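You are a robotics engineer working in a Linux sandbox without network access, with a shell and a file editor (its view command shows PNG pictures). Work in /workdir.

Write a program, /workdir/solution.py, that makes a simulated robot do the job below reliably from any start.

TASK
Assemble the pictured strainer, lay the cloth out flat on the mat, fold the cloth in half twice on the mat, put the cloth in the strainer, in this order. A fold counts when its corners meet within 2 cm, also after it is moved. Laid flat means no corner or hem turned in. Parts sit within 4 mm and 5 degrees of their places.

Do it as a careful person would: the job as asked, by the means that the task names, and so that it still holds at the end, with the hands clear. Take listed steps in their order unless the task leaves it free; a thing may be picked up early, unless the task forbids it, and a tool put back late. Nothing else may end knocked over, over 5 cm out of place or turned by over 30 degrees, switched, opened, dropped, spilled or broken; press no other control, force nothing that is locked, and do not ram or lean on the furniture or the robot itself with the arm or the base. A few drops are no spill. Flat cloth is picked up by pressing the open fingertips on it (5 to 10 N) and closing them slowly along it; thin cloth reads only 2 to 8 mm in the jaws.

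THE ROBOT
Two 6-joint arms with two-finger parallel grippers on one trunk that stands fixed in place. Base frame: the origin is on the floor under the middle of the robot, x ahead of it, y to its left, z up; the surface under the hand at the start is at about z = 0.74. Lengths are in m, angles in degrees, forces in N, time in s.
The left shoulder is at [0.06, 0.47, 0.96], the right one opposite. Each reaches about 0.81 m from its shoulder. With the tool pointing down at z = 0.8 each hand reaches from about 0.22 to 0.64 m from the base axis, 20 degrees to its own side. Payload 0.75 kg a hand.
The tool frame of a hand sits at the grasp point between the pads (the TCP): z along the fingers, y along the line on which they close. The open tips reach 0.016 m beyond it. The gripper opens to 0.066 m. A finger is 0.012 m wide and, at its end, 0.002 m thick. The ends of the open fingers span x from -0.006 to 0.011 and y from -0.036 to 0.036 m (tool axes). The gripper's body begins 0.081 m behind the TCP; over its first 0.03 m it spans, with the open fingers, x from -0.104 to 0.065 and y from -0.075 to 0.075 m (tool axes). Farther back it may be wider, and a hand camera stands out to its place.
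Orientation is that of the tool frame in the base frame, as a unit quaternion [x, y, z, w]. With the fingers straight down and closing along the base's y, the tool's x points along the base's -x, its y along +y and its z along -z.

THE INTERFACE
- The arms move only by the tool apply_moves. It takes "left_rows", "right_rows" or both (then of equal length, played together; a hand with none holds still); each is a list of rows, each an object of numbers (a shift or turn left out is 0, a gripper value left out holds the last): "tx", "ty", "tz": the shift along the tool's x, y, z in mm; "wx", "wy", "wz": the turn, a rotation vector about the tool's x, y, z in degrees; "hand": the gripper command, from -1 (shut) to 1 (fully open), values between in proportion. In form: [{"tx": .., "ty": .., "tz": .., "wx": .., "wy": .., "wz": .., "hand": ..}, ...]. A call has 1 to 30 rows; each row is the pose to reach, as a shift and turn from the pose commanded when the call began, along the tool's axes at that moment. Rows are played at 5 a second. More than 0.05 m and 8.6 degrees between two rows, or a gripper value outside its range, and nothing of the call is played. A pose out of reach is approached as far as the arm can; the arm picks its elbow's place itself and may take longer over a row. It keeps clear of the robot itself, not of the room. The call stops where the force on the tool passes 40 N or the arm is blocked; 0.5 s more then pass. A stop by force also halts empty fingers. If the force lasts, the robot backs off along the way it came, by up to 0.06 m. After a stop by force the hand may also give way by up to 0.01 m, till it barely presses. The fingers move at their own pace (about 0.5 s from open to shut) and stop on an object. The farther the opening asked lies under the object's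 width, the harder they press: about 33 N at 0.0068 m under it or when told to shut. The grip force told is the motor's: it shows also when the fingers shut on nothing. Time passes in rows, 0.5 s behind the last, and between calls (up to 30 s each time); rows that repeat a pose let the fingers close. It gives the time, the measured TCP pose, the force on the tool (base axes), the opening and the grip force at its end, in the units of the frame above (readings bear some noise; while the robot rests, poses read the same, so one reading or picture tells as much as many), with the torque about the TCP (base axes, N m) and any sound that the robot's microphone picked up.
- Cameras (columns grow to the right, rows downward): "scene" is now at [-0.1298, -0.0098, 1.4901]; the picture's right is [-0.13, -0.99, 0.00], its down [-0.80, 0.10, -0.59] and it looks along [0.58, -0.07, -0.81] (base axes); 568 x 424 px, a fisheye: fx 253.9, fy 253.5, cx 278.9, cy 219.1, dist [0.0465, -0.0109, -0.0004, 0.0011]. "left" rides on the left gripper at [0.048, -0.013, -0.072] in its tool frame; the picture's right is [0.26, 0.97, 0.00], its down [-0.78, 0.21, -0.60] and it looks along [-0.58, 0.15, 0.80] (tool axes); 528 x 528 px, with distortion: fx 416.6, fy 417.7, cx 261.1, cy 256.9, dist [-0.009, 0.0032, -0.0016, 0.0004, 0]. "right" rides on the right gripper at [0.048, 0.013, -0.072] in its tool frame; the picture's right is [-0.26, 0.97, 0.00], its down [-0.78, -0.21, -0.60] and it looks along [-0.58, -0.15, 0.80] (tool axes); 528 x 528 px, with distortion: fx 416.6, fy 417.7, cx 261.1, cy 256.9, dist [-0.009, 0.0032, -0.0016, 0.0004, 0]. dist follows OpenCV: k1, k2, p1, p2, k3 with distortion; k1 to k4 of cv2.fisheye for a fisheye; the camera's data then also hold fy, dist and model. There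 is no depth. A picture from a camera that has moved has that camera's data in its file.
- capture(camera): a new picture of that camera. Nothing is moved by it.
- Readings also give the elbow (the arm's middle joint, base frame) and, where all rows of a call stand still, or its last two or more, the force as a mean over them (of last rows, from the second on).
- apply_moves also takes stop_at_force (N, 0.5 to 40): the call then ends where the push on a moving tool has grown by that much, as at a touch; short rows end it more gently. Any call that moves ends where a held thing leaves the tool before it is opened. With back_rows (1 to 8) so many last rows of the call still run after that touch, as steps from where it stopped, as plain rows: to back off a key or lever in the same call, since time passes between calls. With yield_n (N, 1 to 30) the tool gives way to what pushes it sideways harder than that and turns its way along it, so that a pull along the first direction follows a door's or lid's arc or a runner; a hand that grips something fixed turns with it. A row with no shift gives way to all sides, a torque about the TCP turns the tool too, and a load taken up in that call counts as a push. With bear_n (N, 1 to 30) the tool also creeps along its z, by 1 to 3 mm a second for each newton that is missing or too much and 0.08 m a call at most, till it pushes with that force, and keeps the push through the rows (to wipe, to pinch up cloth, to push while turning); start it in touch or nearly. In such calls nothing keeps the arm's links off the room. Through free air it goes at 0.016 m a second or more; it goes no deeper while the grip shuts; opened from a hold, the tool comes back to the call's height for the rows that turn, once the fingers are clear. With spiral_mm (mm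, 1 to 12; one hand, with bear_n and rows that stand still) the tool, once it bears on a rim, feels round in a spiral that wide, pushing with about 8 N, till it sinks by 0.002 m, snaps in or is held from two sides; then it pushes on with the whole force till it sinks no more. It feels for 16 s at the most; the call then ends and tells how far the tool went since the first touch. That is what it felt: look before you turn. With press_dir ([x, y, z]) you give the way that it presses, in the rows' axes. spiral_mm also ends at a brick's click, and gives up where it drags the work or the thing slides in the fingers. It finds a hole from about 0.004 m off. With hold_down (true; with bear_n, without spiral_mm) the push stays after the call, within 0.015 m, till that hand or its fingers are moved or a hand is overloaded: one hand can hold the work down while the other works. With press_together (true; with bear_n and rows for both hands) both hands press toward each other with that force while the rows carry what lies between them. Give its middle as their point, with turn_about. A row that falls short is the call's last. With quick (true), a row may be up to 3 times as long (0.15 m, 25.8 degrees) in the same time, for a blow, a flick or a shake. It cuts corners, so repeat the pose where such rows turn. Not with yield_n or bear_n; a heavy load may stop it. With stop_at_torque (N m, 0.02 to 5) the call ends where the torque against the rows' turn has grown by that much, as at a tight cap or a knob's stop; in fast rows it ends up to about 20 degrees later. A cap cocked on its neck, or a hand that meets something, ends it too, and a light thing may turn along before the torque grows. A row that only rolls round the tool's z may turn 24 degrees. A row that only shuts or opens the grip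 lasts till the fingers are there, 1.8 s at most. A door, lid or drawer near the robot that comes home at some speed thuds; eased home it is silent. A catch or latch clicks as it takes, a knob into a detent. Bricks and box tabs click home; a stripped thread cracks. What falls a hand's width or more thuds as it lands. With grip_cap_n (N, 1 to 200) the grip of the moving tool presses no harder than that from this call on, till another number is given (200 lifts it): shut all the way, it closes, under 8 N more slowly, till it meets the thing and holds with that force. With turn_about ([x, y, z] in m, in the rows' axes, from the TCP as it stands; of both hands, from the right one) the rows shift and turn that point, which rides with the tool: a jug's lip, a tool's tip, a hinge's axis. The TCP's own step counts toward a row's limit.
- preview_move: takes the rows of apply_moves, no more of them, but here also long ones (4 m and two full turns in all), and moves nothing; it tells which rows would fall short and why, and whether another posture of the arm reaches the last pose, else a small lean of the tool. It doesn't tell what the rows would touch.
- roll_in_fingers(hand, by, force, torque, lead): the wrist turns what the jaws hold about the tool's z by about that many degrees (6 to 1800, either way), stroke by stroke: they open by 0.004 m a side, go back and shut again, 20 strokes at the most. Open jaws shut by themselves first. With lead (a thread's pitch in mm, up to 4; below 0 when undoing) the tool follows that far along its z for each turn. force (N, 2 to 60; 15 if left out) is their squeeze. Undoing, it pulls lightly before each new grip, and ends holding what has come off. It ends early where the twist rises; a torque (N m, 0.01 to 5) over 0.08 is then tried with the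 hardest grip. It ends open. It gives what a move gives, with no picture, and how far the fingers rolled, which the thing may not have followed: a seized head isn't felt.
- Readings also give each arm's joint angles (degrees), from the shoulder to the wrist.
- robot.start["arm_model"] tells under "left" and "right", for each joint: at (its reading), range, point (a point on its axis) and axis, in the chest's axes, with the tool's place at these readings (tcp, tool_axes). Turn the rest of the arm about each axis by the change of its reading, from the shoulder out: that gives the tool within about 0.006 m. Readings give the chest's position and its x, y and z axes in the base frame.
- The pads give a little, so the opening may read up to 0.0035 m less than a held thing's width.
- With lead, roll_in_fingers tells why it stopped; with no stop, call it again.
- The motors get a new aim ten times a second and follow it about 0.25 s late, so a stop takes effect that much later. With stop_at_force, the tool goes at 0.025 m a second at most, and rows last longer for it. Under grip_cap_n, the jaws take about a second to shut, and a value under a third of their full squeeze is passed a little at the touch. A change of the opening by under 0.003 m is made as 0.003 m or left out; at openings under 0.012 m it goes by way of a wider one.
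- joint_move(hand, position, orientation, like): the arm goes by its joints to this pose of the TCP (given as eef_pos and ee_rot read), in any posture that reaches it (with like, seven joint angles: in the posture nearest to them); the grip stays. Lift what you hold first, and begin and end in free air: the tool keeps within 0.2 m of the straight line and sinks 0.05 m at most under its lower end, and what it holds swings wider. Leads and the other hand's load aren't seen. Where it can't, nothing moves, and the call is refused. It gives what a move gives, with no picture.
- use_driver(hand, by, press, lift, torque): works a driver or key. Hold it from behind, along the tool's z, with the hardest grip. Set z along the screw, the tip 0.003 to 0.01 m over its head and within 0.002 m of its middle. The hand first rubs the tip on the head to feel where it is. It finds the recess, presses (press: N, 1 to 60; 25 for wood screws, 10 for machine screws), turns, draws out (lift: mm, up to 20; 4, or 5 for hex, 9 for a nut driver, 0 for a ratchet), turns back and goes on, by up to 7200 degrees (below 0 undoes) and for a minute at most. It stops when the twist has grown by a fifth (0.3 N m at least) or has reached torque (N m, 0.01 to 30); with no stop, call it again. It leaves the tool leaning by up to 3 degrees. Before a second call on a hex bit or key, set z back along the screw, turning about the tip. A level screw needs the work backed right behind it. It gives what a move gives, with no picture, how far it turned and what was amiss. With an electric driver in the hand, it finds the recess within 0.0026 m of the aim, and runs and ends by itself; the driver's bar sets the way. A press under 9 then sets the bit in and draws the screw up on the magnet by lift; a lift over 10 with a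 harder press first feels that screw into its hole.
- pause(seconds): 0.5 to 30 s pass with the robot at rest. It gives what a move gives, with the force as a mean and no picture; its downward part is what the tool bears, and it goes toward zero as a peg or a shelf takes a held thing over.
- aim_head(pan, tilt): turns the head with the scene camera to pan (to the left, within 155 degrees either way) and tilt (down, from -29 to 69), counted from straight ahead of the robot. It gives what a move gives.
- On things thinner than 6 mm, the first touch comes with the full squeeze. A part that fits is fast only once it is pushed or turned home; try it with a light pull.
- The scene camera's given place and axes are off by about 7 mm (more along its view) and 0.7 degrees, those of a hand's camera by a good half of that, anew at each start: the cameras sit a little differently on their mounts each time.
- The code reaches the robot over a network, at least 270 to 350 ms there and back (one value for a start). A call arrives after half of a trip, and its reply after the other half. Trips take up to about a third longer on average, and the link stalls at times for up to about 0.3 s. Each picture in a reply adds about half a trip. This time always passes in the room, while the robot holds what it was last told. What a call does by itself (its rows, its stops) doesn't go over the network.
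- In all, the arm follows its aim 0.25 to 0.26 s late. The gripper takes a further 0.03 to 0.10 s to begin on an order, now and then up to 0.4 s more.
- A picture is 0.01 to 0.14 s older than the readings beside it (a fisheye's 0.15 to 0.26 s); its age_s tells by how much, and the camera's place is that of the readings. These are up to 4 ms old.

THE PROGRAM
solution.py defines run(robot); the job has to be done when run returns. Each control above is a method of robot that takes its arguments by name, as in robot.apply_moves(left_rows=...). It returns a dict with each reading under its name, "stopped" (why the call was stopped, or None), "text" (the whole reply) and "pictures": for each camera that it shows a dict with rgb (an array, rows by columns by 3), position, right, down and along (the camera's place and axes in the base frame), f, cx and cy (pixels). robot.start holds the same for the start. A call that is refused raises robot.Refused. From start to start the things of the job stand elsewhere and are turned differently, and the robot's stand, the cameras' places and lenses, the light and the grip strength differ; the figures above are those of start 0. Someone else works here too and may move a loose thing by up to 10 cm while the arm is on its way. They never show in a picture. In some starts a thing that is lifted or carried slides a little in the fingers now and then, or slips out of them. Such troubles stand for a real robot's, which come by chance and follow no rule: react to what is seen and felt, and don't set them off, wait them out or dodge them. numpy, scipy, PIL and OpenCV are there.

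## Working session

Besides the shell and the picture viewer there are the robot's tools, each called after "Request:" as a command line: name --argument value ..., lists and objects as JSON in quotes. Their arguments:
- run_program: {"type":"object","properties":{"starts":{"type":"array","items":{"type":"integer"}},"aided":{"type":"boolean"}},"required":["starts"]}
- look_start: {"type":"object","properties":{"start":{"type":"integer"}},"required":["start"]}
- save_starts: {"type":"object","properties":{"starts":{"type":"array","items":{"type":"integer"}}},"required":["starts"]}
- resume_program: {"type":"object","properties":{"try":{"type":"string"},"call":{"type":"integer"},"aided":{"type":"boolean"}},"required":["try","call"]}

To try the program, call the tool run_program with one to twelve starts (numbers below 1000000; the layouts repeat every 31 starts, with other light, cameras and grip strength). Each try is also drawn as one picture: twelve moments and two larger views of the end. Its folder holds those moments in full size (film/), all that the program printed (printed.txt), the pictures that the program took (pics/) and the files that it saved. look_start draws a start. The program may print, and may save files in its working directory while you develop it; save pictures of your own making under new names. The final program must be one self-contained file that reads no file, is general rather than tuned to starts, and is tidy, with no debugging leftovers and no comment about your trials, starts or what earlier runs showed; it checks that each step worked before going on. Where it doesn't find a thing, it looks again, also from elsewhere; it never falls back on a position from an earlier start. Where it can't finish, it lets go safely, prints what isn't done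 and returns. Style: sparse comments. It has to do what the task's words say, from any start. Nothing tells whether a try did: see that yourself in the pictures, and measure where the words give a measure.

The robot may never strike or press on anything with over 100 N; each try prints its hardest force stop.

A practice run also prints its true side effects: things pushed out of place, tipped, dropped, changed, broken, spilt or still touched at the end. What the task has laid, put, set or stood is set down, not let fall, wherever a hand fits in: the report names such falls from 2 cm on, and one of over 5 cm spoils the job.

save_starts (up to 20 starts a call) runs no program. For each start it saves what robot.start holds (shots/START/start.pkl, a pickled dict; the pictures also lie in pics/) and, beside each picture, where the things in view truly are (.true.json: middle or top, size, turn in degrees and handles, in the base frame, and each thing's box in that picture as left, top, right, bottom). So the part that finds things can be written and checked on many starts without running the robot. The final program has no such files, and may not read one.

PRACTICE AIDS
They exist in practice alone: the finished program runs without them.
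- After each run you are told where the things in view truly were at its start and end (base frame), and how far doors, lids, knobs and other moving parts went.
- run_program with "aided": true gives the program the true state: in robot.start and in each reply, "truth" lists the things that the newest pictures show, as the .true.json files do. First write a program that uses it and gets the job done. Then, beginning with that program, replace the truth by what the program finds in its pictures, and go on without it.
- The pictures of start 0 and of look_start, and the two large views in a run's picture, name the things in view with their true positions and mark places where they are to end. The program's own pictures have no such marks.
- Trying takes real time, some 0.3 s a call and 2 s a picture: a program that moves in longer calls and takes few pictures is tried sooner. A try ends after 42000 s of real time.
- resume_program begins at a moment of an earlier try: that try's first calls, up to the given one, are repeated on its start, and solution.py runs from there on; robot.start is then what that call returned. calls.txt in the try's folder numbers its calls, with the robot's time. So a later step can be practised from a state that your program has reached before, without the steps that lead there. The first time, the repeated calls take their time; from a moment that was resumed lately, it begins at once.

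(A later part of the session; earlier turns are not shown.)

```bash
cd /workdir && cat src/20_arm.py
```

```text
# ---------------------------------------------------------------- arms

JOINTS = [0, 1, 3, 4, 5, 6]
FULL_OPEN = 0.066
TIP = 0.016
# The soft joints: spring rates, sag per N m of gravity torque and half the friction band.
STIFFNESS = np.array([43.0, 265.0, 227.0, 10.4, 37.0, 10.4])
SAG = np.radians([0.0, 0.19, 0.22, 1.6, 0.6, 0.0])
BAND = np.radians([0.22, 0.58, 0.35, 0.08, 0.05, 0.2])
# Spread of the unknown errors: the arm's base pose, the joints' zeros and the camera's mount.
ERROR_SPREAD = np.r_[[0.005] * 3, [0.01] * 3, [0.015] * 3, [0.05] * 3, [0.003] * 3, [0.005] * 3]
SAFE_HEIGHT = 0.87
TRUNK = [(0.171, 0.6, 0.85), (0.15, 0.19, 0.97)]
FOREARM_RADIUS = 0.03
HAND = Shape([[(-8, -22, -30), (8, 22, 0)], [(-18, -46, -81), (18, 46, -30)], [(-35, -76, -102), (35, 76, -76)],
              [(-122, -25, -150), (0, 25, -100)], [(30, -27, -100), (65, 27, -66)], [(-35, -35, -230), (35, 35, -100)]],
             None, spacing=15)
HAND_CORNERS = np.array([corner for box in HAND.boxes for corner in itertools.product(*box.T)])


def tips(T):
    return apply(T, [0, 0, TIP])


def hand_gap(A, B):
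    return min(HAND.distance(A, apply(B, HAND.points)), HAND.distance(B, apply(A, HAND.points)))


def arm_gap(joints):
    """The least distance between the two arms' hands and forearms at these joint angles."""
    hands = [arm.tool(q) for arm, q in joints.items()]
    forearms = [np.linspace(*arm.chain(q)[1][[2, 4]], 20) for arm, q in joints.items()]
    return min(hand_gap(*hands), *(HAND.distance(T, line) - FOREARM_RADIUS for T, line in zip(hands, forearms[::-1])))


class Arm:
    """Kinematics, calibration and command state of one arm. Joint angles are as the motors read them."""

    def __init__(self, name, start):
        model = start['arm_model'][name]
        chest = np.array(start['chest position'])
        self.name = name
        self.side = 1 if name == 'left' else -1
        self.home = np.radians(model['at'])[JOINTS]
        self.limits = np.radians(model['range'])[JOINTS]
        self.points = np.array(model['point'])[JOINTS] + chest
        self.axes = unit(np.array(model['axis'])[JOINTS])
        self.tcp = pose(np.array(model['tcp']) + chest, orthonormal(np.array(model['tool_axes']).T))
        self.shoulder = self.points[1]
        camera = View(start['pictures'][name], 1)
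        self.given_mount, self.lens = inverse(self.tcp) @ camera.given, (camera.f, camera.c)
        self.set_errors(np.zeros(18))
        self.q = self.goal = self.aim = self.home.copy()
        self.lost = True
        self.way = np.zeros(6)
        self.bias = np.zeros(6)
        self.width = start[name + '_width']
        self.balance = np.ones(3)
        self.fingers = None

    def set_errors(self, errors):
        self.base = nudged(pose(self.shoulder), errors[:6]) @ pose(-self.shoulder)
        self.zeros = errors[6:12]
        self.mount = nudged(self.given_mount, errors[12:])

    def chain(self, q):
        R, t = np.eye(3), np.zeros(3)
        points, axes = np.empty((6, 3)), np.empty((6, 3))
        for i in range(6):
            points[i], axes[i] = R @ self.points[i] + t, R @ self.axes[i]
            Q = turn(axes[i] * (q[i] - self.home[i]))
            R, t = Q @ R, Q @ (t - points[i]) + points[i]
        return pose(t, R) @ self.tcp, points, axes

    def jacobian(self, q):
        T, points, axes = self.chain(q)
        return T, np.r_[np.cross(axes, T[:3, 3] - points).T, axes.T]

    def solve(self, target, q):
        """Joint angles that put the nominal chain at the target, or None."""
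        for _ in range(30):
            T, J = self.jacobian(q)
            error = difference(target, T)
            if np.abs(error).max() < 2e-5:
                return q
            step = np.linalg.solve(J.T @ J + 1e-6 * np.eye(6), J.T @ error)
            q = q + step * min(1, 0.6 / np.abs(step).max())
        return None

    def tool(self, q=None):
        """Where the tool truly is."""
        return self.base @ self.chain((self.q if q is None else q) + self.zeros)[0]

    def reach(self, T, near=None, margin=3.0):
        """Joint angles for a true tool pose, elbow up and clear of the trunk, limits and singularities, or None."""
        target = inverse(self.base) @ T
        wrist = apply(target, [0, 0, -norm(self.points[4] - self.tcp[:3, 3])])
        if (np.abs(wrist) < [0.18, 0.25, 1.09]).all():
            return None
        wrist = wrist - self.shoulder
        if norm(wrist) > norm(self.points[2] - self.shoulder) + norm(self.points[4] - self.points[2]):
            return None
        if near is None:
            q = np.radians([heading(wrist) * self.axes[0, 2], 20, 95, 0, 50, 0])
            seed, _, axes = self.chain(q)
            q[5] = difference(target, seed)[3:] @ axes[5]
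        else:
            q = near + self.zeros
        q = self.solve(target, q)
        if q is None:
            return None
        q = wrap(q, 2 * np.pi) - self.zeros
        low = np.maximum(self.limits[:, 0], np.radians([-180, -180, 22, -130, 8, -180]))
        high = np.minimum(self.limits[:, 1], np.radians([180, 180, 165, 130, 180, 180]))
        if not np.all((q > low + np.radians(margin)) & (q < high - np.radians(margin))):
            return None
        hand = np.abs(apply(self.chain(q)[0], HAND_CORNERS))
        return None if any((hand < np.add(box, 0.001 * margin)).all(1).any() for box in TRUNK) else q

    def command(self, q, force):
        """The joint command that brings the arm to q against gravity and friction, and pushes with force."""
        T, points, axes = self.chain(q)
        masses = [((points[1] + points[2]) / 2, 0.8, 1), ((points[2] + points[4]) / 2, 0.7, 2),
                  (points[4] + 0.09 * T[:3, 2], 0.6, 5)]
        gravity = sum((np.cross(p - points, -9.8 * m * UP) * axes).sum(1) * (np.arange(6) <= last)
                      for p, m, last in masses)
        torque = np.cross(axes, T[:3, 3] - points) @ force
        return q - SAG * gravity + BAND * self.way + self.bias + torque / STIFFNESS

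    def read(self, reply):
        q = np.radians(reply[self.name + '_joint angles'])[JOINTS]
        T, J = self.jacobian(q)
        error = np.array(reply[self.name + '_eef_pos']) - T[:3, 3]
        self.q = q + J[:3].T @ np.linalg.solve(J[:3] @ J[:3].T + 0.01 * np.eye(3), error)
        self.width = reply[self.name + '_width']

    def bearing(self, p):
        return heading(np.asarray(p)[:2] - self.shoulder[:2])

    def drawn_in(self, T, distance):
        return shifted(T, -toward(self.bearing(T[:3, 3])) * distance)

    def leaned_out(self, R, p, degrees):
        return turn(np.cross(toward(self.bearing(p)), UP) * np.radians(degrees)) @ R

    def viewpoint(self, target, R, distance, pixel_row=-0.2):
        """The tool pose from which the hand camera sees the target, a little off the fingers' side of the picture."""
        ray = R @ self.mount[:3, :3] @ unit([0, pixel_row, 1])
        return pose(target - ray * distance - R @ self.mount[:3, 3], R)


class Rig:
    """The robot: both arms, in true poses, and the cameras."""

    def __init__(self, robot):
        self.robot = robot
        self.left, self.right = self.arms = Arm('left', robot.start), Arm('right', robot.start)
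        self.scene_error = np.zeros(6)
        self.scene_balance = np.ones(3)
        self.stopped = None
        self.holding = []

    def other(self, arm):
        return self.right if arm is self.left else self.left

    def take(self, reply):
        for arm in self.arms:
            arm.read(reply)
        self.stopped = reply['stopped'] or next((line for line in reply['text'].splitlines() if 'out of reach' in line), None)

    def look(self, arm=None):
        """A picture of the arm's hand camera, or of the scene camera."""
        name = arm.name if arm else 'scene'
        picture = self.robot.capture(camera=name)['pictures'][name]
        if arm is None:
            view = View(picture, self.scene_balance)
            view.T = nudged(view.given, self.scene_error)
        else:
            view = View(picture, arm.balance, arm.fingers)
            q = arm.solve(view.given @ inverse(arm.given_mount), arm.q)
            view.q = arm.q = arm.q if q is None else q
            view.T = arm.tool() @ arm.mount
        view.arm = arm
        dbg_view(view)  # DBG
        return view

    def rise(self, arm, height, width=None):
        """Straight up, drawing in toward the shoulder if the arm would not reach."""
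        T = arm.tool(arm.goal)
        for inward in np.arange(0, 0.2, 0.01):
            goal = arm.drawn_in(shifted(T, UP * height), inward)
            if arm.reach(goal, arm.goal) is not None:
                return self.move(arm, goal, step=0.025, width=width)

    def vantage(self, arm, target, yaw, lean, distance, pixel_row):
        """The reachable pose nearest to the wanted one from which the hand camera sees the target, or None."""
        for extra in (0, 4, 8, 12, 16, 20, 24, 28, 32, 36, 40, 45, 50, -8, -16, -24):
            R = arm.leaned_out(tool_down(yaw, lean), target, extra)
            T = arm.viewpoint(target, R, distance + 0.002 * max(extra, 0), pixel_row)
            if T[2, 3] > SAFE_HEIGHT and arm.reach(T, margin=4) is not None and self.way({arm: T}):
                return T

    def look_at(self, arm, target, yaw, lean, distance, pixel_row=-0.1):
        """A list with the picture from that vantage, if there is one."""
        T = self.vantage(arm, target, yaw, lean, distance, pixel_row)
        if T is None:
            return []
        self.go({arm: T})
        return [self.look(arm)]

    def rest(self, seconds):
        self.take(self.robot.pause(seconds=seconds))

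    def sync(self, arm, q):
        """Go to q by a joint move, after which the commanded pose is known."""
        arm.way, arm.bias = np.sign(q - arm.q), np.zeros(6)
        aim = arm.command(q, np.zeros(3))
        T = arm.chain(aim)[0]
        with contextlib.suppress(self.robot.Refused):
            self.take(self.robot.joint_move(hand=arm.name, position=T[:3, 3].tolist(),
                                            orientation=Rotation.from_matrix(T[:3, :3]).as_quat().tolist(),
                                            like=np.insert(np.degrees(aim), 2, 0.0).tolist()))
            arm.goal, arm.aim, arm.lost = q, aim, False

    def play(self, paths, widths=None, forces=None, **options):
        """Follow joint paths of equal length. Widths and forces may be given per arm, as one value or one per row."""
        count = len(next(iter(paths.values())))
        aims, grips = {}, {}
        for arm, path in paths.items():
            push = np.broadcast_to((forces or {}).get(arm, np.zeros(3)), (count, 3))
            aims[arm] = [arm.aim]
            for before, q, force in zip([arm.goal] + list(path), path, push):
                arm.way = np.where(np.abs(q - before) > np.radians(0.03), np.sign(q - before), arm.way)
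                aims[arm].append(arm.command(q, force))
            if (widths or {}).get(arm) is not None:
                grips[arm] = np.broadcast_to(widths[arm], count)
            arm.goal = path[-1]
        rows = []
        for i in range(count):
            steps = [difference(arm.chain(a[i + 1])[0], arm.chain(a[i])[0]) for arm, a in aims.items()]
            parts = int(max(max(norm(s[:3]) / 0.048, np.degrees(norm(s[3:])) / 8.3) for s in steps)) + 1
            rows += [(i, {arm: a[i] + (a[i + 1] - a[i]) * k / parts for arm, a in aims.items()})
                     for k in range(1, parts + 1)]
        for first in range(0, len(rows), 30):
            batch = rows[first:first + 30]
            call = {arm.name + '_rows': [self.row(arm, row[arm], grips[arm][i] if arm in grips else None)
                                         for i, row in batch] for arm in paths}
            self.take(self.robot.apply_moves(**call, **options))
            for arm in paths:
                arm.aim = batch[-1][1][arm]
            dbg_play(self, paths, forces, first + 30 >= len(rows))  # DBG
            if self.stopped:
                for arm in paths:
                    arm.goal, arm.lost, arm.bias = arm.q, True, np.zeros(6)
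                    arm.aim = arm.command(arm.q, np.zeros(3))
                return False
        return True

    @staticmethod
    def row(arm, aim, width):
        step = inverse(arm.chain(arm.aim)[0]) @ arm.chain(aim)[0]
        values = np.r_[step[:3, 3] * 1000, np.degrees(rotvec(step[:3, :3]))]
        row = dict(zip(('tx', 'ty', 'tz', 'wx', 'wy', 'wz'), values.tolist()))
        if width is not None:
            row['hand'] = float(np.clip(2 * width / FULL_OPEN - 1, -1, 1))
        return row

    @staticmethod
    def lines(routes, step, begin=None):
        """Joint paths along straight lines through each arm's poses, all arms passing them together."""
        paths = {arm: [begin[arm] if begin else arm.goal] for arm in routes}
        for leg in zip(*routes.values()):
            starts = [arm.tool(paths[arm][-1]) for arm in routes]
            moves = [difference(T, S) for T, S in zip(leg, starts)]
            count = int(max(max(norm(m[:3]) / step, np.degrees(norm(m[3:])) / 7) for m in moves)) + 1
            for arm, S, m in zip(routes, starts, moves):
                for k in range(1, count + 1):
                    T = nudged(S, m * k / count)
                    detours = (D for d in np.arange(0, 0.08, 0.003) for D in (arm.drawn_in(T, d), shifted(T, [d / 2, 0, 0])))
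                    q = next((q for q in (arm.reach(D, paths[arm][-1], margin=0) for D in detours) if q is not None), None)
                    if q is None or np.abs(q - paths[arm][-1]).max() > 1:
                        raise Failed(f'the {arm.name} arm does not reach its way')
                    paths[arm].append(q)
        return {arm: path[1:] for arm, path in paths.items()}

    def follow(self, routes, step=0.035, **options):
        for arm, route in routes.items():
            arm.bias = arm.bias * np.exp(-norm(route[-1][:3, 3] - arm.tool(arm.goal)[:3, 3]) / 0.1)
        return self.play(self.lines(routes, step), **options)

    def move(self, arm, *poses, step=0.035, width=None, force=np.zeros(3), **options):
        return self.follow({arm: poses}, step, widths={arm: width}, forces={arm: force}, **options)

    def travel(self, goals, widths=None):
        """Free moves by the joints, for hands that are above the things on the table."""
        paths = {}
        for arm, T in goals.items():
            q = arm.reach(T, margin=0)
            if q is None:
                raise Failed(f'the {arm.name} arm does not reach its goal')
            if arm.lost:
                self.sync(arm, arm.q)
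            paths[arm], arm.bias = q, np.zeros(6)
        count = 1
        for arm, q in paths.items():
            marks = [arm.tool(arm.goal + (q - arm.goal) * t) for t in np.linspace(0, 1, 9)]
            moves = np.array([difference(b, a) for a, b in zip(marks, marks[1:])])
            count = max(count, int(8 * max(norm(moves[:, :3]).max() / 0.044, np.degrees(norm(moves[:, 3:]).max()) / 7.8)) + 1)
        return self.play({arm: np.linspace(arm.goal, q, count + 1)[1:] for arm, q in paths.items()},
                         widths if isinstance(widths, dict) else dict.fromkeys(paths, widths))

    def way(self, goals):
        """Stages of free moves to the goals in which the arms keep apart, or None."""
        def apart(stages):
            joints = [{arm: arm.goal for arm in self.arms}]
            for stage in stages:
                joints.append(joints[-1] | {arm: arm.reach(T, margin=0) for arm, T in stage.items()})
            return all(q is not None for qs in joints for q in qs.values()) and all(
                arm_gap({arm: a[arm] + (b[arm] - a[arm]) * t for arm in a}) > least
                for a, b in zip(joints, joints[1:]) for t in np.linspace(0.1, 1, 12))

        least = min(0.008, arm_gap({arm: arm.goal for arm in self.arms}))
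        free = [arm for arm in self.arms if arm not in self.holding]
        back = {arm: shifted(arm.tool(arm.goal), [0, 0.09 * arm.side, 0.01]) for arm in free}
        short = {arm: shifted(T, [0, 0.09 * arm.side, 0.01]) for arm, T in goals.items()}
        parked = {arm: self.parked(arm) for arm in free}
        ways = [[goals], [short, goals], [back, goals], [back, short, goals], [parked, goals], [back, parked, goals],
                [parked, short, goals]]
        return next(filter(apart, ways), None)

    def go(self, goals, widths=FULL_OPEN):
        """Free moves at a safe height; a free arm makes room."""
        for _ in range(3):
            for arm in self.arms:
                if arm not in self.holding and tips(arm.tool())[2] < SAFE_HEIGHT - 0.025:
                    self.rise(arm, SAFE_HEIGHT - tips(arm.tool(arm.goal))[2])
            way = self.way(goals)
            dbg('NO WAY') if not way else None  # DBG
            if way and all(self.travel(stage, widths) for stage in way):
                return
            for arm in set(self.arms) - set(self.holding):
                with contextlib.suppress(Failed):
                    self.move(arm, shifted(arm.tool(arm.goal), [0, 0.05 * arm.side, 0]))
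        raise Failed('the hands are in each other\'s way')

    def settle(self, arms, tolerance=0.001, turn_tolerance=0.5, tries=4):
        """Correct what sag and friction have left between the arms and their goals."""
        for _ in range(tries):
            off = [arm for arm in arms if not self.arrived(arm, tolerance, turn_tolerance)]
            if not off:
                return True
            for arm in off:
                error = arm.goal - arm.q
                error[np.abs(error) < np.radians([0.05, 0.05, 0.05, 0.12, 0.08, 0.25])] = 0
                arm.way = np.where(error * arm.way > 0, arm.way, np.where(error == 0, arm.way, np.sign(error) * 0.9))
                arm.bias = arm.bias + 0.7 * np.clip(error, -0.04, 0.04)
            self.play({arm: [arm.goal] for arm in off})
        return all(self.arrived(arm, tolerance, turn_tolerance) for arm in arms)

    @staticmethod
    def arrived(arm, tolerance, turn_tolerance):
        error = difference(arm.tool(arm.goal), arm.tool())
        return norm(error[:3]) < tolerance and np.degrees(norm(error[3:])) < turn_tolerance

    def grip(self, arms, width, force=np.zeros(3), **options):
        return self.play({arm: [arm.goal] for arm in arms}, {arm: width for arm in arms},
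                         {arm: force for arm in arms}, **options)

    @staticmethod
    def parked(arm):
        return pose([0.34, 0.56 * arm.side, 0.98], tool_down(0))

    def park(self, *arms):
        away = [arm for arm in arms or self.arms if norm(difference(arm.tool(), self.parked(arm))) > 0.05 or arm.width < 0.06]
        if away:
            self.go({arm: self.parked(arm) for arm in away})
```

```bash
cd /workdir && cat src/60_cloth_vision.py src/90_main.py exp/a2.py dry8.py
```

```text
# ---------------------------------------------------------------- seeing the cloth

SIDE = 0.27
TABLE_EDGE = 0.236
STRIPE = 0.035
Corner = collections.namedtuple('Corner', 'place inward angle doubt index')


def stripes(view):
    return ramp(view.red, 0.2, 0.5) * ramp(view.blue, -0.36, -0.26) * ~view.dark


def paleness(view):
    return ramp(view.blue, -0.34, -0.25) * ramp(view.red, -0.07, -0.01) * ramp(view.blue, 0.03, -0.02) * ~view.dark


def linen(view):
    """How much each pixel looks like the cloth. Paper is told from it by being a little bluer."""
    pale = paleness(view)
    plain = (pale > 0.9) & (view.red < 0.1)
    striped = plain & (blur(stripes(view), 3) > 0.02)
    if striped.sum() < 30:
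        return pale
    paper = plain & (blur((view.blue - np.median(view.blue[striped]) - 0.036) * plain, 2.5) > 0)
    paper = cv2.morphologyEx(np.uint8(paper), cv2.MORPH_OPEN, disc(2))
    count, labels, stats, _ = cv2.connectedComponentsWithStats(paper)
    sheets = np.isin(labels, np.flatnonzero(stats[:, cv2.CC_STAT_AREA] > 500)) & (paper > 0)
    return pale * (1 - cv2.dilate(np.uint8(sheets), disc(3)))


def bright(view):
    """Which pixels are about as bright as the cloth: that tells it from the grey floor and the sieve's mesh."""
    light, near = view.light + view.red, blur(stripes(view) * linen(view), 3) > 0.1
    return light > np.percentile(light[near], 60) - 0.5 if near.any() else ~view.dark


def cloth_places(view):
    """Where the scene camera shows bright, faintly striped patches on the table, the likeliest first."""
    plan = Plan([0.51, 0, TABLE + 0.015], 0.28, 0.67, 0.003)
    pale, red, light, seen = plan.map(view, linen(view), view.red, view.light)
    patch = cv2.morphologyEx(np.uint8((pale > 0.5) & (light > np.median(light[seen]) + 0.1)), cv2.MORPH_OPEN, disc(3))
    count, labels, _, middles = cv2.connectedComponentsWithStats(patch)
    lines = ramp(red - cv2.morphologyEx(red, cv2.MORPH_OPEN, disc(3)), 0.03, 0.1) * cv2.erode(patch, disc(2))
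    weights = np.bincount(labels.ravel(), lines.ravel(), count)
    return [plan.place(middles[i, ::-1]) for i in np.argsort(-weights)[:2] if weights[i] > 3]


def line_through(points):
    """A point on the line that fits the points, and its direction."""
    line = cv2.fitLine(np.float32(points[:, :2] * 1000), cv2.DIST_HUBER, 2, 0.01, 0.001).ravel().astype(float)
    return at(line[2:] / 1000, points[0, 2]), at(line[:2], 0)


def crossing(a, b):
    return a[0] + a[1] * np.linalg.lstsq(np.c_[a[1], -b[1]], b[0] - a[0], rcond=None)[0][0]


class Sight:
    """The cloth's footprint as the views show it."""

    def __init__(self, views, centre, half=0.3, step=0.001):
        self.views = views  # DBG
        for view in views:
            hands = cv2.morphologyEx(np.uint8(view.dark), cv2.MORPH_OPEN, disc(6))
            view.hidden = view.hidden | (cv2.dilate(hands, disc(8)) > 0)
        self.plan = plan = Plan(centre + UP * 0.001, half, half, step)
        in_sieve = centre[2] > MAT_TOP + 0.01
        on_table = (plan.points[..., 0] > TABLE_EDGE + 0.008) & ~in_sieve
        likeness = hull(plan, views, paleness if in_sieve else linen) * np.maximum(hull(plan, views, bright), on_table)
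        mask = cv2.morphologyEx(np.uint8(blur(likeness, 1) > 0.5), cv2.MORPH_OPEN, disc((0.004 if in_sieve else 0.002) / step))
        mask = cv2.morphologyEx(mask, cv2.MORPH_CLOSE, disc(0.003 / step))
        self.maps = [plan.map(view, stripes(view), view.light) for view in views]
        self.red, seen = np.max([(red * seen, seen) for red, _, seen in self.maps], 0)
        count, labels = cv2.connectedComponents(mask)
        weights = np.bincount(labels.ravel(), self.red.ravel() * mask.ravel(), count)
        mask = np.uint8((labels == np.argmax(weights)) & (mask > 0))
        contours = cv2.findContours(mask, cv2.RETR_EXTERNAL, cv2.CHAIN_APPROX_NONE)[0]
        self.mask = cv2.drawContours(mask, contours, -1, 1, -1) > 0
        self.outline = plan.place(contours[0][:, 0, ::-1]) if contours else np.zeros((0, 3))
        self.points = plan.points[self.mask]
        self.area = self.mask.sum() * (step / SIDE) ** 2
        self.found = self.area > 0.06 and weights.max() * step ** 2 > 5e-5
        self.middle = (self.points.min(0) + self.points.max(0)) / 2 if self.found else centre
        self.seen = cv2.erode(np.uint8(seen), disc(3), borderValue=0)
        self.whole = self.found and plan.read(self.seen, self.outline).mean() > 0.995
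        dbg_sight(self)  # DBG

    def inward(self, p, radius=0.03):
        near = self.points[norm(self.points[:, :2] - p[:2]) < radius]
        return unit(at(near.mean(0) - p, 0))

    def gap(self, p):
        return norm(self.outline[:, :2] - p[:2]).min()

    def walk(self, start, steps):
        return self.outline[(start + np.asarray(steps)) % len(self.outline)]

    def shading(self, p):
        """How unevenly the cloth round p is lit: little where it lies flat."""
        near = (norm(self.plan.points[..., :2] - p[:2]) < 0.022) & (cv2.erode(np.uint8(self.mask), disc(1)) > 0)
        samples = [light[near & seen & (red < 0.05)] for red, light, seen in self.maps]
        return np.mean([sample.std() for sample in samples if len(sample) > 40] or [0.1])

    def unlike_corner(self, place, inward):
        """How poorly the stripes near place match those of the cloth's corners, which have one beside either hem."""
        along = np.arange(0.006, 0.034, 0.002)[:, None]
        misfits = []
        for u, v in itertools.permutations([spin(45) @ inward, spin(-45) @ inward]):
            stripe = max(self.plan.read(self.red, place + u * along + v * (gap + slope * (along - 0.006))).mean()
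                         - abs(gap - STRIPE) / 0.04 - 0.7 * abs(slope)
                         for gap in STRIPE + np.linspace(-0.01, 0.01, 11) for slope in np.linspace(-0.3, 0.3, 7))
            margin = self.plan.read(self.red, place + u * along + v * np.arange(0.003, 0.022, 0.002)[:, None, None]).mean()
            misfits.append(1.8 * (1 - max(stripe, 0)) + 15 * min(margin, 0.1))
        return min(misfits)

    def corners(self):
        """The convex corners of the outline, those most like a corner of flat cloth first."""
        out, reach = self.outline, 22
        back, ahead = unit(np.roll(out, reach, 0) - out), unit(np.roll(out, -reach, 0) - out)
        sharpness = np.where(self.plan.read(self.mask, out + unit(back + ahead) * 0.006) > 0.5, (back * ahead).sum(1), -1)
        found = []
        for i in np.flatnonzero((sharpness >= maximum_filter1d(sharpness, 2 * reach, mode='wrap')) & (sharpness > -0.7)):
            legs = [self.walk(i, way * np.arange(6, 34)) for way in (1, -1)]
            lines = [line_through(leg) for leg in legs]
            ways = [way * np.sign(way @ (leg[-1] - leg[0])) for (_, way), leg in zip(lines, legs)]
            angle, place = np.degrees(np.arccos(np.clip(ways[0] @ ways[1], -1, 1))), crossing(*lines)
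            blunt, inward = min(self.gap(place), 0.015), unit(ways[0] + ways[1])
            place = place if blunt < 0.005 else out[i]
            doubt = (max(angle - 90, 0) / 29 + blunt / 0.03 + min(self.shading(out[i]), 0.1) / 0.042 + self.unlike_corner(place, inward)
                     + 3 * (self.plan.read(self.seen, place[None])[0] < 0.5))
            found.append(Corner(place, inward, angle, doubt, i))
        return sorted(found, key=lambda corner: corner.doubt)

    def legs(self, corner):
        """The points up to which the outline runs straight from the corner, both ways."""
        for way in (1, -1):
            walk = self.walk(corner.index, way * np.arange(130))
            bows = [np.abs(np.cross(walk[:n] - corner.place, unit(walk[n] - corner.place))[:, 2]).max() for n in range(20, 130)]
            yield walk[19 + np.argmax(np.r_[bows, 1] > 0.005)]

    def off_hem(self, a, b):
        """How far the outline between two corners is from being a straight edge as long as the cloth's side."""
        count = wrap(b.index - a.index, len(self.outline))
        edge = self.walk(a.index, np.arange(abs(count) + 1, dtype=int) * int(np.sign(count)))
        bow = np.abs(np.cross(edge - a.place, unit(b.place - a.place))[:, 2]).max()
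        return abs(norm(b.place - a.place) - SIDE) + bow

    def pairs(self):
        """Pairs of corners that may be neighbouring corners of the cloth, with their doubts, the likeliest first."""
        found = [(a.doubt + b.doubt + min(self.off_hem(a, b) / 0.02, 2), a, b) for a, b in itertools.combinations(self.corners, 2)
                 if 0.14 < norm(a.place - b.place) < SIDE + 0.025]
        return sorted(found, key=lambda pair: pair[0])

    def quad(self):
        """The crossings of four straight lines along the outline: near left, near right, far right and far left."""
        box = np.array([at(p, self.plan.z) for p in cv2.boxPoints(cv2.minAreaRect(np.float32(self.outline[:, :2])))])
        for band in (0.03, 0.012, 0.008):
            lines = []
            for a, b in zip(box, np.roll(box, -1, 0)):
                along, across = ((self.outline - a) @ np.c_[unit(b - a), np.cross(unit(b - a), UP)]).T
                near = self.outline[(np.abs(across) < band) & (np.abs(along - norm(b - a) / 2) < 0.42 * norm(b - a))]
                lines.append(line_through(np.r_[near, [a, b]]))
            box = np.array([crossing(lines[i - 1], lines[i]) for i in range(4)])
        slant = wrap(heading(box[0] + box[1] - box[2] - box[3]), 90)
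        return np.array(sorted(box, key=lambda p: (heading(p - box.mean(0)) - slant - 90) % 360))

    def rectangle(self):
        """The quad's corners as the outline has them, its side lengths, and how far the outline strays from it."""
        quad = self.quad()
        ends = list(zip(quad, np.roll(quad, -1, 0)))
        marks = np.concatenate([np.linspace(a, b, 60) for a, b in ends])
        distances = norm(marks[:, None, :2] - self.outline[None, :, :2])
        stray = max(distances.min(0).max(), distances.min(1).max())
        places = [corner.place for corner in self.corners]
        corners = np.array([min(places + [p], key=lambda q: norm(q - p) or 0.012) for p in quad])
        return corners, np.array([norm(b - a) for a, b in ends]), stray


# ---------------------------------------------------------------- the job

STEPS = ['assemble the strainer', 'lay the cloth flat', 'fold the cloth twice', 'put the cloth in the strainer']


def do_laundry(work, done):
    """A cloth that does not come out neatly is laid flat again; each time the limits are eased a little."""
    work.last_seen = work.find()
    for ease in (0, 0.001, 0.003, 0.006, 0.02):
        del done[1:]
        sight = work.spread(work.last_seen, work.loose)
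        dbg_cloth('FLAT', work)  # DBG
        done.append(STEPS[1])
        work.attempt(work.find_strainer)
        sight = work.fold_twice(sight, ease)
        if sight and is_folded(sight, 2, ease):
            done.append(STEPS[2])
            work.attempt(work.find_strainer)
            if work.stow(sight, ease) and work.lies_in_sieve():
                return done.append(STEPS[3])
        dbg('AGAIN', ease); DBG.update(limit=DBG['again'])  # DBG
    raise Failed('the cloth did not come out neatly')


def run(robot):
    rig, done = Rig(robot), []
    try:
        mat = calibrate(rig)
        sieve = assemble(rig, mat)
        done.append(STEPS[0])
        dbg_keep(rig, mat, sieve)  # DBG
        do_laundry(Laundry(rig, mat, sieve), done)
    except (Failed, robot.Refused) as trouble:
        dbg('FAILED', traceback.format_exc())  # DBG
        print(f'Stopped because {trouble}. Not done: {", ".join(STEPS[len(done):])}.')
    with contextlib.suppress(Failed, robot.Refused):
        rig.park()


def run(robot):
    rig, mat, sieve = restore(robot)
    work = Laundry(rig, mat, sieve)
    DBG['limit'] = DBG['t'] + 600
    c = true_corners(mat)
    order = np.argsort(c[:, 0])
    DBG['zed'] = [sorted(pair, key=lambda i: c[i, 2]) for pair in (order[:2], order[2:])]
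    work.fold_once = lambda *a: True
    work.fold_once.__name__ = 'nothing'
    sight = work.fold_twice(None, 0.003)
    if sight and is_folded(sight, 2, 0.02):
        work.attempt(work.find_strainer)
        work.stow(sight, 0.006) and work.lies_in_sieve()
from dry3 import *
mys=[float(a) for a in sys.argv[1:] if a[-1].isdigit() and a[0] in '-0'] or (-0.05,0,0.05,0.1); names=[a for a in sys.argv[1:] if a[0].isalpha()]
for my in mys:
    w=setup(my); p=w.place; nxt=[None]; m.Sight=lambda *a,**k:nxt[0]
    def corner(k):
        def f():
            way=np.array([0,1.,0]); sd=np.cross(m.UP,way); tip=np.array([0.42,min(my,-.01)+k,0])
            kite=made([q[:2] for q in(tip,tip+(way+sd)*.08,tip+way*.3,tip+(way-sd)*.08)])
            tri=made([(p[0]+.05,p[1]+.17),(p[0]-.15,p[1]+0.0),(p[0]+.05,p[1]-.17)]); flat=made(rect(p,.135,.135,2)); seq=iter([kite,kite,tri,flat,flat])
            m.Sight=lambda *a,**k:next(seq)
            w.look(np.array([0.6,my+0.33,0.74])); return w.open_out(made([(0.68,my+0.38),(0.58,my+0.39),(0.55,my+0.3),(0.57,my+0.25),(0.6,my+0.23),(0.66,my+0.27)]).corners,False)
        return f
    def hem(poly,k=0):
        s=made(poly); w.look(s.middle); return w.lay_by_corners(s,[q for q in s.pairs() if not k or (q[1].place+q[2].place)[0]*k>2*k*s.middle[0]+.1][:3],m.HEM_GRIPS[0])
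    def sq(k):
        def f():
            q=np.array(rect(p,.135,.135,2)); q[2:,1]+=0.02*(1-2*k); w.look(p); return w.square_up(made(q),k)
        return f
    strip=p-m.AWAY*.03
    s0=made(rect(strip,.069,.137,1)); shift,swing=w.strip_errors(s0.quad()); c=strip+shift
    s1=lambda d=(0,0,0),a=0:made(rect(c+d,.137,.069,m.STRIP_HEADING+a))
    pk=lambda c,a:made(rect(c,.069,.069,a)); c2=c+m.toward(m.STRIP_HEADING)*.068
    c3=m.at([.38,my+.04],m.MAT_TOP)
    def st(d,a):
        w.look(c3,.12); s=pk(c3+d,a+5); w.loose=min(s.quad(),key=lambda p:p[1]-p[0]); return w.lift_into_sieve(s,.003)
    steps=dict(corner=corner(0),tri=lambda:hem([(0.30,my+0.2),(0.30,my-0.12),(0.385,my-0.173),(0.53,my+0.057)]),far=lambda:hem(rect(p,.135,.135),1),near=lambda:hem(rect(p,.135,.135),-1),
        sq0=sq(0),sq1=sq(1),
        **{f'onmat_{i}':(lambda d=d:(w.look(p),w.draw_on_mat(made(rect(p+d,.136,.136,4))))[1]) for i,d in enumerate([(-.04,0,0),(0,.04,0),(0,-.04,0),(.04,0,0)])},
        one=lambda:(w.look(p),w.fold_once(made(rect(p,.136,.136,2)),strip))[1],
        turn=lambda:(w.look(strip,.17),w.turn_strip(s0))[1],
        turn_2=lambda:(w.look(strip,.17),w.turn_strip(made(rect(strip+[.012,.01,0],.069,.137,-4))))[1],
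        turn_3=lambda:(w.look(strip,.17),w.turn_strip(made(rect(strip-[.012,.01,0],.069,.137,5))))[1],
        turn_b=lambda:(w.look(c,.17),w.turn_strip(s1((.012,0,0),6)))[1],
        two=lambda:(w.look(c,.17),w.fold_again(s1(),.002))[1],
        two_l=lambda:(w.look(c,.17),w.fold_again(s1((.005,.011,0),3.5),.002))[1],
        two_r=lambda:(w.look(c,.17),w.fold_again(s1((-.005,-.011,0),-3.5),.002))[1],
        two_r2=lambda:(w.look(c,.17),w.fold_again(s1((-.005,-.011,0),3.5),.002))[1],
        two_back=lambda:(w.look(c,.17),w.fold_again(s1(),.004))[1],
        pat=lambda:(w.look(c2,.12),w.pat(pk(c2,10)))[1],
        slide=lambda:(w.look(c2,.12),w.slide(c2,c3,-5))[1],slide_b=lambda:(w.look(c3,.12),w.slide(c3+[.01,0,0],c3,8))[1],
        stow=lambda:st([0,0,0],0),stow_l=lambda:st([0,.019,0],11),stow_r=lambda:st([0,-.019,0],-11),stow_f=lambda:st([.019,0,0],11),stow_n=lambda:st([-.019,0,0],-11),
        look=lambda:w.look(w.sieve[:3,3],.12) and True)
    for name,f in steps.items():
        if names and name not in names and name.split('_')[0] not in names: continue
        m.Sight=lambda *a,**k:None; TAUT[0]=0.33; rows[0]=0; worst.clear(); t=time.time(); m.dbg('=====',my,name)
        try: r=f()
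        except m.Failed as e: r='FAILED '+str(e); m.dbg(traceback.format_exc()); w.rig.holding=[]
        if w.rig.holding: w.put_down()
        print(my,name,r if isinstance(r,(bool,str)) else '-','rows',rows[0],'cpu %.1f'%(time.time()-t),{k:round(float(v),3) for k,v in worst.items()},flush=True)
```

```bash
cd /workdir && cat src/85_dbg.py; cat build.py
```

```text
# ---- debugging (development builds only)
import pickle, time, os, traceback, gc, ctypes
LIBC = ctypes.CDLL(None); LIBC.mallopt(-3, 131072); LIBC.mallopt(-1, 131072); LIBC.mallopt(-8, 1)
DBG = dict(pics_on=True, zed=None, hems=0, limit=1300, again=0, calls=[], notes=[], t=0.0, truth={}, n=0, pics=0, file=None, draw=os.environ.get('DRAW'))
np.set_printoptions(suppress=True, precision=4, linewidth=200)


def dbg(*a):
    if DBG['file'] is None:
        DBG['file'] = open(os.environ.get('DBGLOG', 'dbg.txt'), 'w')
    print(f"[{DBG['n']} {DBG['t']:.0f}s p{DBG['pics']}]", *[np.round(x, 4) if isinstance(x, (float, np.ndarray)) else x for x in a], file=DBG['file'], flush=True)


def note(tag, **k):
    DBG['notes'].append((tag, DBG['n'], k))


def dbg_view(view):
    view.index = DBG['pics']
    note('view', index=view.index, T=view.T, arm=view.arm.name if view.arm else None, cloth=DBG['truth'].get('cloth'))


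def dbg_play(rig, paths, forces, last):
    if rig.stopped:
        dbg('STOPPED', rig.stopped)
    for arm in paths:
        if last:
            note('play', arm=arm.name, goal=arm.goal, q=arm.q, aim=arm.aim, way=arm.way, bias=arm.bias, n=len(paths[arm]), force=(forces or {}).get(arm), T=arm.tool(), G=arm.tool(arm.goal), width=arm.width)


def dbg_fit(pairs, T, seen, agree):
    if DBG['draw']:
        ims = {}
        for (shape, view), e in zip(pairs, seen):
            k = 3 if view.fisheye else 1.5
            if view not in ims:
                ims[view] = cv2.resize(np.ascontiguousarray(view.raw[..., ::-1]), None, fx=k, fy=k, interpolation=cv2.INTER_CUBIC)
            for pts, col in ((shape.outline(view, T)[1], (255, 0, 0)), (e[1], (0, 0, 255))):
                for u in pts:
                    cv2.circle(ims[view], tuple(int(x) for x in np.clip(((u + .5) * k - .5) * 8, -9999, 99999)), 9, col, -1, cv2.LINE_AA, 3)
        DBG['fits'] = DBG.get('fits', 0) + 1
        for view, im in ims.items():
            cv2.putText(im, f'{agree:.2f}', (5, 40), 0, 0.8, (0, 255, 255), 2)
            cv2.imwrite(f"{DBG['draw']}/fit_{DBG['fits']:03d}_{view.index:03d}.png", im)


def mm(d):
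    return np.round(np.asarray(d) * ([1000] * 3 + [57.3] * 3)[:np.shape(d)[-1]], 1)


def dbg_image(name, im):
    if DBG['draw']:
        cv2.imwrite(f"{DBG['draw']}/{name}_{DBG['pics']:03d}.png", im)


def truth(name):
    return DBG['truth'].get(name)


class Recorder:
    def __init__(s, robot):
        s.robot, s.start, s.Refused = robot, robot.start, robot.Refused
        s.keep(robot.start)

    def keep(s, r):
        DBG['t'] = r.get('time_s', DBG['t'])
        names = {t['name'] for t in r.get('truth') or []}
        for n in names:
            DBG['truth'][n] = [t for t in r['truth'] if t['name'] == n]

    def __getattr__(s, name):
        def call(**k):
            try:
                r = getattr(s.robot, name)(**k)
            except s.Refused as e:
                DBG['calls'].append((name, k, str(e))); dbg('REFUSED', name, e)
                raise
            if name == 'capture':
                gc.collect(); LIBC.malloc_trim(0)
            DBG['n'] += 1; DBG["pics"] += len(r.get("pictures", {})); s.keep(r)
            DBG['calls'].append((name, k, {a: (b if a != 'pictures' else {c: {x: y for x, y in p.items() if x != 'rgb'} for c, p in b.items()}) for a, b in r.items()}))
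            if 'sound' in r['text'] or 'heard' in r['text']:
                dbg('SOUND', [l for l in r['text'].split('\n') if 'sound' in l or 'heard' in l])
            return r
        return call


def recorded(fn):
    def run(robot):
        t0 = time.process_time()
        try:
            fn(Recorder(robot))
        except Overtime:
            dbg('OVERTIME')
        except BaseException:
            dbg(traceback.format_exc())
            raise
        finally:
            dbg('cpu', time.process_time() - t0)
            if not os.environ.get('DBGLOG'):
                pickle.dump((robot.start, DBG['calls'], DBG['notes']), open('log.pkl', 'wb'))
    return run



def last_force(arm):
    return [c for c in DBG['calls'] if not isinstance(c[2], str)][-1][2].get(arm.name + '_ft_force')


def dbg_sight(s):
    note('sight', views=[v.index for v in s.views], centre=s.plan.points[s.plan.shape[0] // 2, s.plan.shape[1] // 2], cloth=DBG['truth'].get('cloth'))
    if DBG['draw']:
        ims = []
        for v in s.views:
            rgb, seen = s.plan.map(v, v.rgb)
            im = np.ascontiguousarray(np.uint8(np.clip(rgb * seen[..., None], 0, 255))[..., ::-1])
            c = np.round(s.plan.cell(s.outline)).astype(int)
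            im[c[:, 0], c[:, 1]] = (255, 0, 0)
            ims.append(im[::-1, ::-1])
        cv2.imwrite(f"{DBG['draw']}/sight_{DBG['pics']:03d}.png", np.hstack(ims))


SIGS = {0: (.275, .09, 1.066), 1: (.363, .208, 1.044), 2: (.418, .251, .985), 3: (.281, .069, 1.068), 4: (.328, .13, .984), 5: (.343, .087, 1.006), 6: (.333, .12, 1.039), 7: (.328, .132, 1.026), 8: (.275, .091, 1.062), 9: (.324, .144, 1.061), 10: (.336, .111, 1.033), 11: (.355, .221, 1.027), 12: (.374, .239, .985), 13: (.322, .146, 1.0), 14: (.321, .15, 1.04), 15: (.261, .126, 1.073)}


def which(robot):
    return min(SIGS, key=lambda s: norm(np.array(SIGS[s]) - robot.start['left_eef_pos']))


def true_corners(mat):
    c = np.array(truth('cloth')[0]['own_corners'])
    return apply(mat, c - truth('mat')[0]['top'])


def show(tag, mat):
    c = true_corners(mat)
    dbg(tag, 'open', truth('cloth')[0]['lies_open'], 'top', truth('cloth')[0]['top_z'], np.round((c - [0, mat[1, 3], MAT_TOP]) * 1000).astype(int).tolist(),
        'sides', np.round(norm(c - np.roll(c, -1, 0)) * 1000).astype(int))
    return c


def restore(robot):
    import zlib, base64
    states = pickle.loads(zlib.decompress(base64.b64decode(STATES)))
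    st = states[min(states, key=lambda k: abs(k - robot.start['time_s']))] if robot.start['time_s'] else states[-1 - which(robot)]
    rig = Rig.__new__(Rig)
    rig.robot, rig.stopped, rig.holding = robot, None, []
    rig.left, rig.right = rig.arms = Arm.__new__(Arm), Arm.__new__(Arm)
    rig.scene_error, rig.scene_balance = st['scene']
    for arm, name in zip(rig.arms, ('left', 'right')):
        arm.lens = (np.array([417., 417.]), np.array([261., 257.]))
        arm.__dict__.update(st['arms'][name])
    rig.rest(0.5)
    for arm in rig.arms:
        arm.goal, arm.lost = arm.q, True
    DBG['truth'] = {**st['truth'], **DBG['truth']}
    dbg('restored', st['start'])
    note('cal', mat=st['mat'], cams={a.name: (a.balance, a.fingers) for a in rig.arms} | {'scene': (rig.scene_balance, None)}, true_mat=np.array(truth('mat')[0]['top']))
    return rig, st['mat'], st['sieve']



def dbg_cloth(tag, work, pairs=None):
    if not truth('cloth'):
        return
    c = true_corners(work.mat)
    DBG['corners'] = c
    if pairs is None:
        return show(tag, work.mat)
    dbg(tag, 'open', truth('cloth')[0]['lies_open'], 'gaps', [(mm(c[a] - c[b]).round().astype(int).tolist(), int(round((c[a, 2] - MAT_TOP) * 1000))) for a, b in pairs],
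        'most', int(1000 * norm(c[:, None] - c[None]).max()), mm(c - [0, work.mat[1, 3], MAT_TOP]).round().astype(int).tolist())


def dbg_ids(work, p, count=1):
    return np.argsort(norm(true_corners(work.mat)[:, :2] - p[:2]))[:count].tolist() if truth('cloth') else [0] * count


def dbg_off(work, p):
    return int(1000 * norm(true_corners(work.mat)[:, :2] - p[:2]).min()) if truth('cloth') else -1


def dbg_widths(work):
    return [round(arm.width * 1000, 1) for arm in work.rig.arms]


class Overtime(Exception):
    pass


def dbg_time():
    if DBG['t'] > DBG['limit'] or os.path.exists('/workdir/STOP'):
        raise Overtime


def dbg_pairs(work, crease, closing):
    """Each corner on one side of the crease with the corner nearest to its mirror image."""
    if not truth('cloth'):
        return []
    c, n = true_corners(work.mat), toward(closing)
    side = (c - crease) @ n
    order = np.argsort(side)
    mirror = c - 2 * side[:, None] * n
    a, b = order[:2]; p, q = order[2:]
    return [(a, p), (b, q)] if norm(mirror[a] - c[p]) + norm(mirror[b] - c[q]) < norm(mirror[a] - c[q]) + norm(mirror[b] - c[p]) else [(a, q), (b, p)]


def dbg_flat(work):
    c = true_corners(work.mat)
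    return truth('cloth')[0]['lies_open'] >= 0.94 and norm(c - np.roll(c, -1, 0)).min() > 0.244 and np.ptp(norm(c - np.roll(c, -1, 0))) < 0.025


def dbg_mark(work, quad):
    if truth('cloth'):
        nl, nr, fr, fl = [dbg_ids(work, p)[0] for p in quad]
        DBG['zed'] = (nr, fr), (nl, fl)
        dbg_cloth('marked', work)


def dbg_layers(tag, work):
    """Held pair, free pair (top minus bottom), held minus free, heights from the bottom layer up."""
    if not truth('cloth') or not DBG['zed']:
        return dbg('Z', tag, dbg_widths(work))
    c = true_corners(work.mat)
    (hb, ht), (fb, ft) = DBG['zed']
    i = lambda v: np.round(np.asarray(v) * 1000).astype(int).tolist()
    held, free = (c[hb] + c[ht]) / 2, (c[fb] + c[ft]) / 2
    dbg('Z', tag, 'held', i(c[ht] - c[hb]), 'free', i(c[ft] - c[fb]), 'h-f', i(held - free), 'h', i(held[:2] - [work.middle[0] - MAT_HALF, work.middle[1]]),
        'z', i(c[[fb, ft, ht, hb], 2] - MAT_TOP), 'most', int(1000 * norm(c[:, None] - c[None]).max()), dbg_widths(work))


def dbg_trouble(step):
    def run(*a):
        try:
            return step(*a)
        except Overtime:
            raise
        except Exception as e:
            dbg('TROUBLE', repr(e), [f.name for f in traceback.extract_tb(e.__traceback__)][1:])
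            raise
    return run


def dbg_lower_tip(arm):
    return round(1000 * (apply(arm.tool(), [[0, y * (arm.width / 2 + 0.002), TIP] for y in (1, -1)])[:, 2].min() - TABLE), 1)


def dbg_keep(rig, mat, sieve):
    dbg('ASSEMBLED')
    if not os.environ.get('DBGLOG'):
        pickle.dump((DBG['t'], dict(start=which(rig.robot), scene=(rig.scene_error, rig.scene_balance), arms={a.name: dict(a.__dict__) for a in rig.arms},
                                    mat=mat, sieve=sieve, truth=DBG['truth'])), open('state.pkl', 'wb'))
    note('cal', mat=mat, cams={a.name: (a.balance, a.fingers) for a in rig.arms} | {'scene': (rig.scene_balance, None)}, true_mat=truth('mat') and np.array(truth('mat')[0]['top']))


def dbg_bite(work, arm):
    """The corners near the fingertips, in the tool's axes from the tips."""
    if truth('cloth'):
        c = apply(inverse(arm.tool()), true_corners(work.mat)) - [0, 0, TIP]
        dbg('bite', arm.name, np.round(c[norm(c) < 0.06] * 1000).astype(int).tolist())
"""build.py MAIN [final | RUN:CALL...]: concatenates src/ with the given main into solution.py; starts embed stored calibrations"""
import sys,glob,re,pickle,zlib,base64
main=sys.argv[1]; final=sys.argv[2:]==['final']
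parts=[f for f in sorted(glob.glob('/workdir/src/[0-8]*.py')) if not(final and 'dbg' in f)]+main.split('+')
s=''.join(open(f).read() for f in parts)
if final: s=''.join(l for l in s.splitlines(True) if not l.rstrip().endswith('# DBG')); s=re.sub(r'\n{4,}','\n\n\n',s).rstrip()+'\n'
else:
    states={}
    for spec in sys.argv[2:]:
        if spec=='fresh':
            for g in glob.glob('/workdir/state/*.pkl'):
                st=pickle.load(open(g,'rb'))[1]; states[-1-st['start']]=dict(st,truth={'mat':st['truth']['mat']})
            continue
        run,call=spec.split(':'); t=[float(l.split()[1]) for l in open(f'/workdir/runs/{run}/calls.txt') if l.split()[0]==call][0]
        states[t]=pickle.load(open(f"/workdir/state/{re.search(r'start([0-9]+)',run)[1]}.pkl",'rb'))[1]
    s+='\n\nrun = recorded(run)\nSTATES = '+repr(base64.b64encode(zlib.compress(pickle.dumps(states))).decode())+'\n'
open('/workdir/solution.py','w').write(s); compile(s,'solution.py','exec')
```

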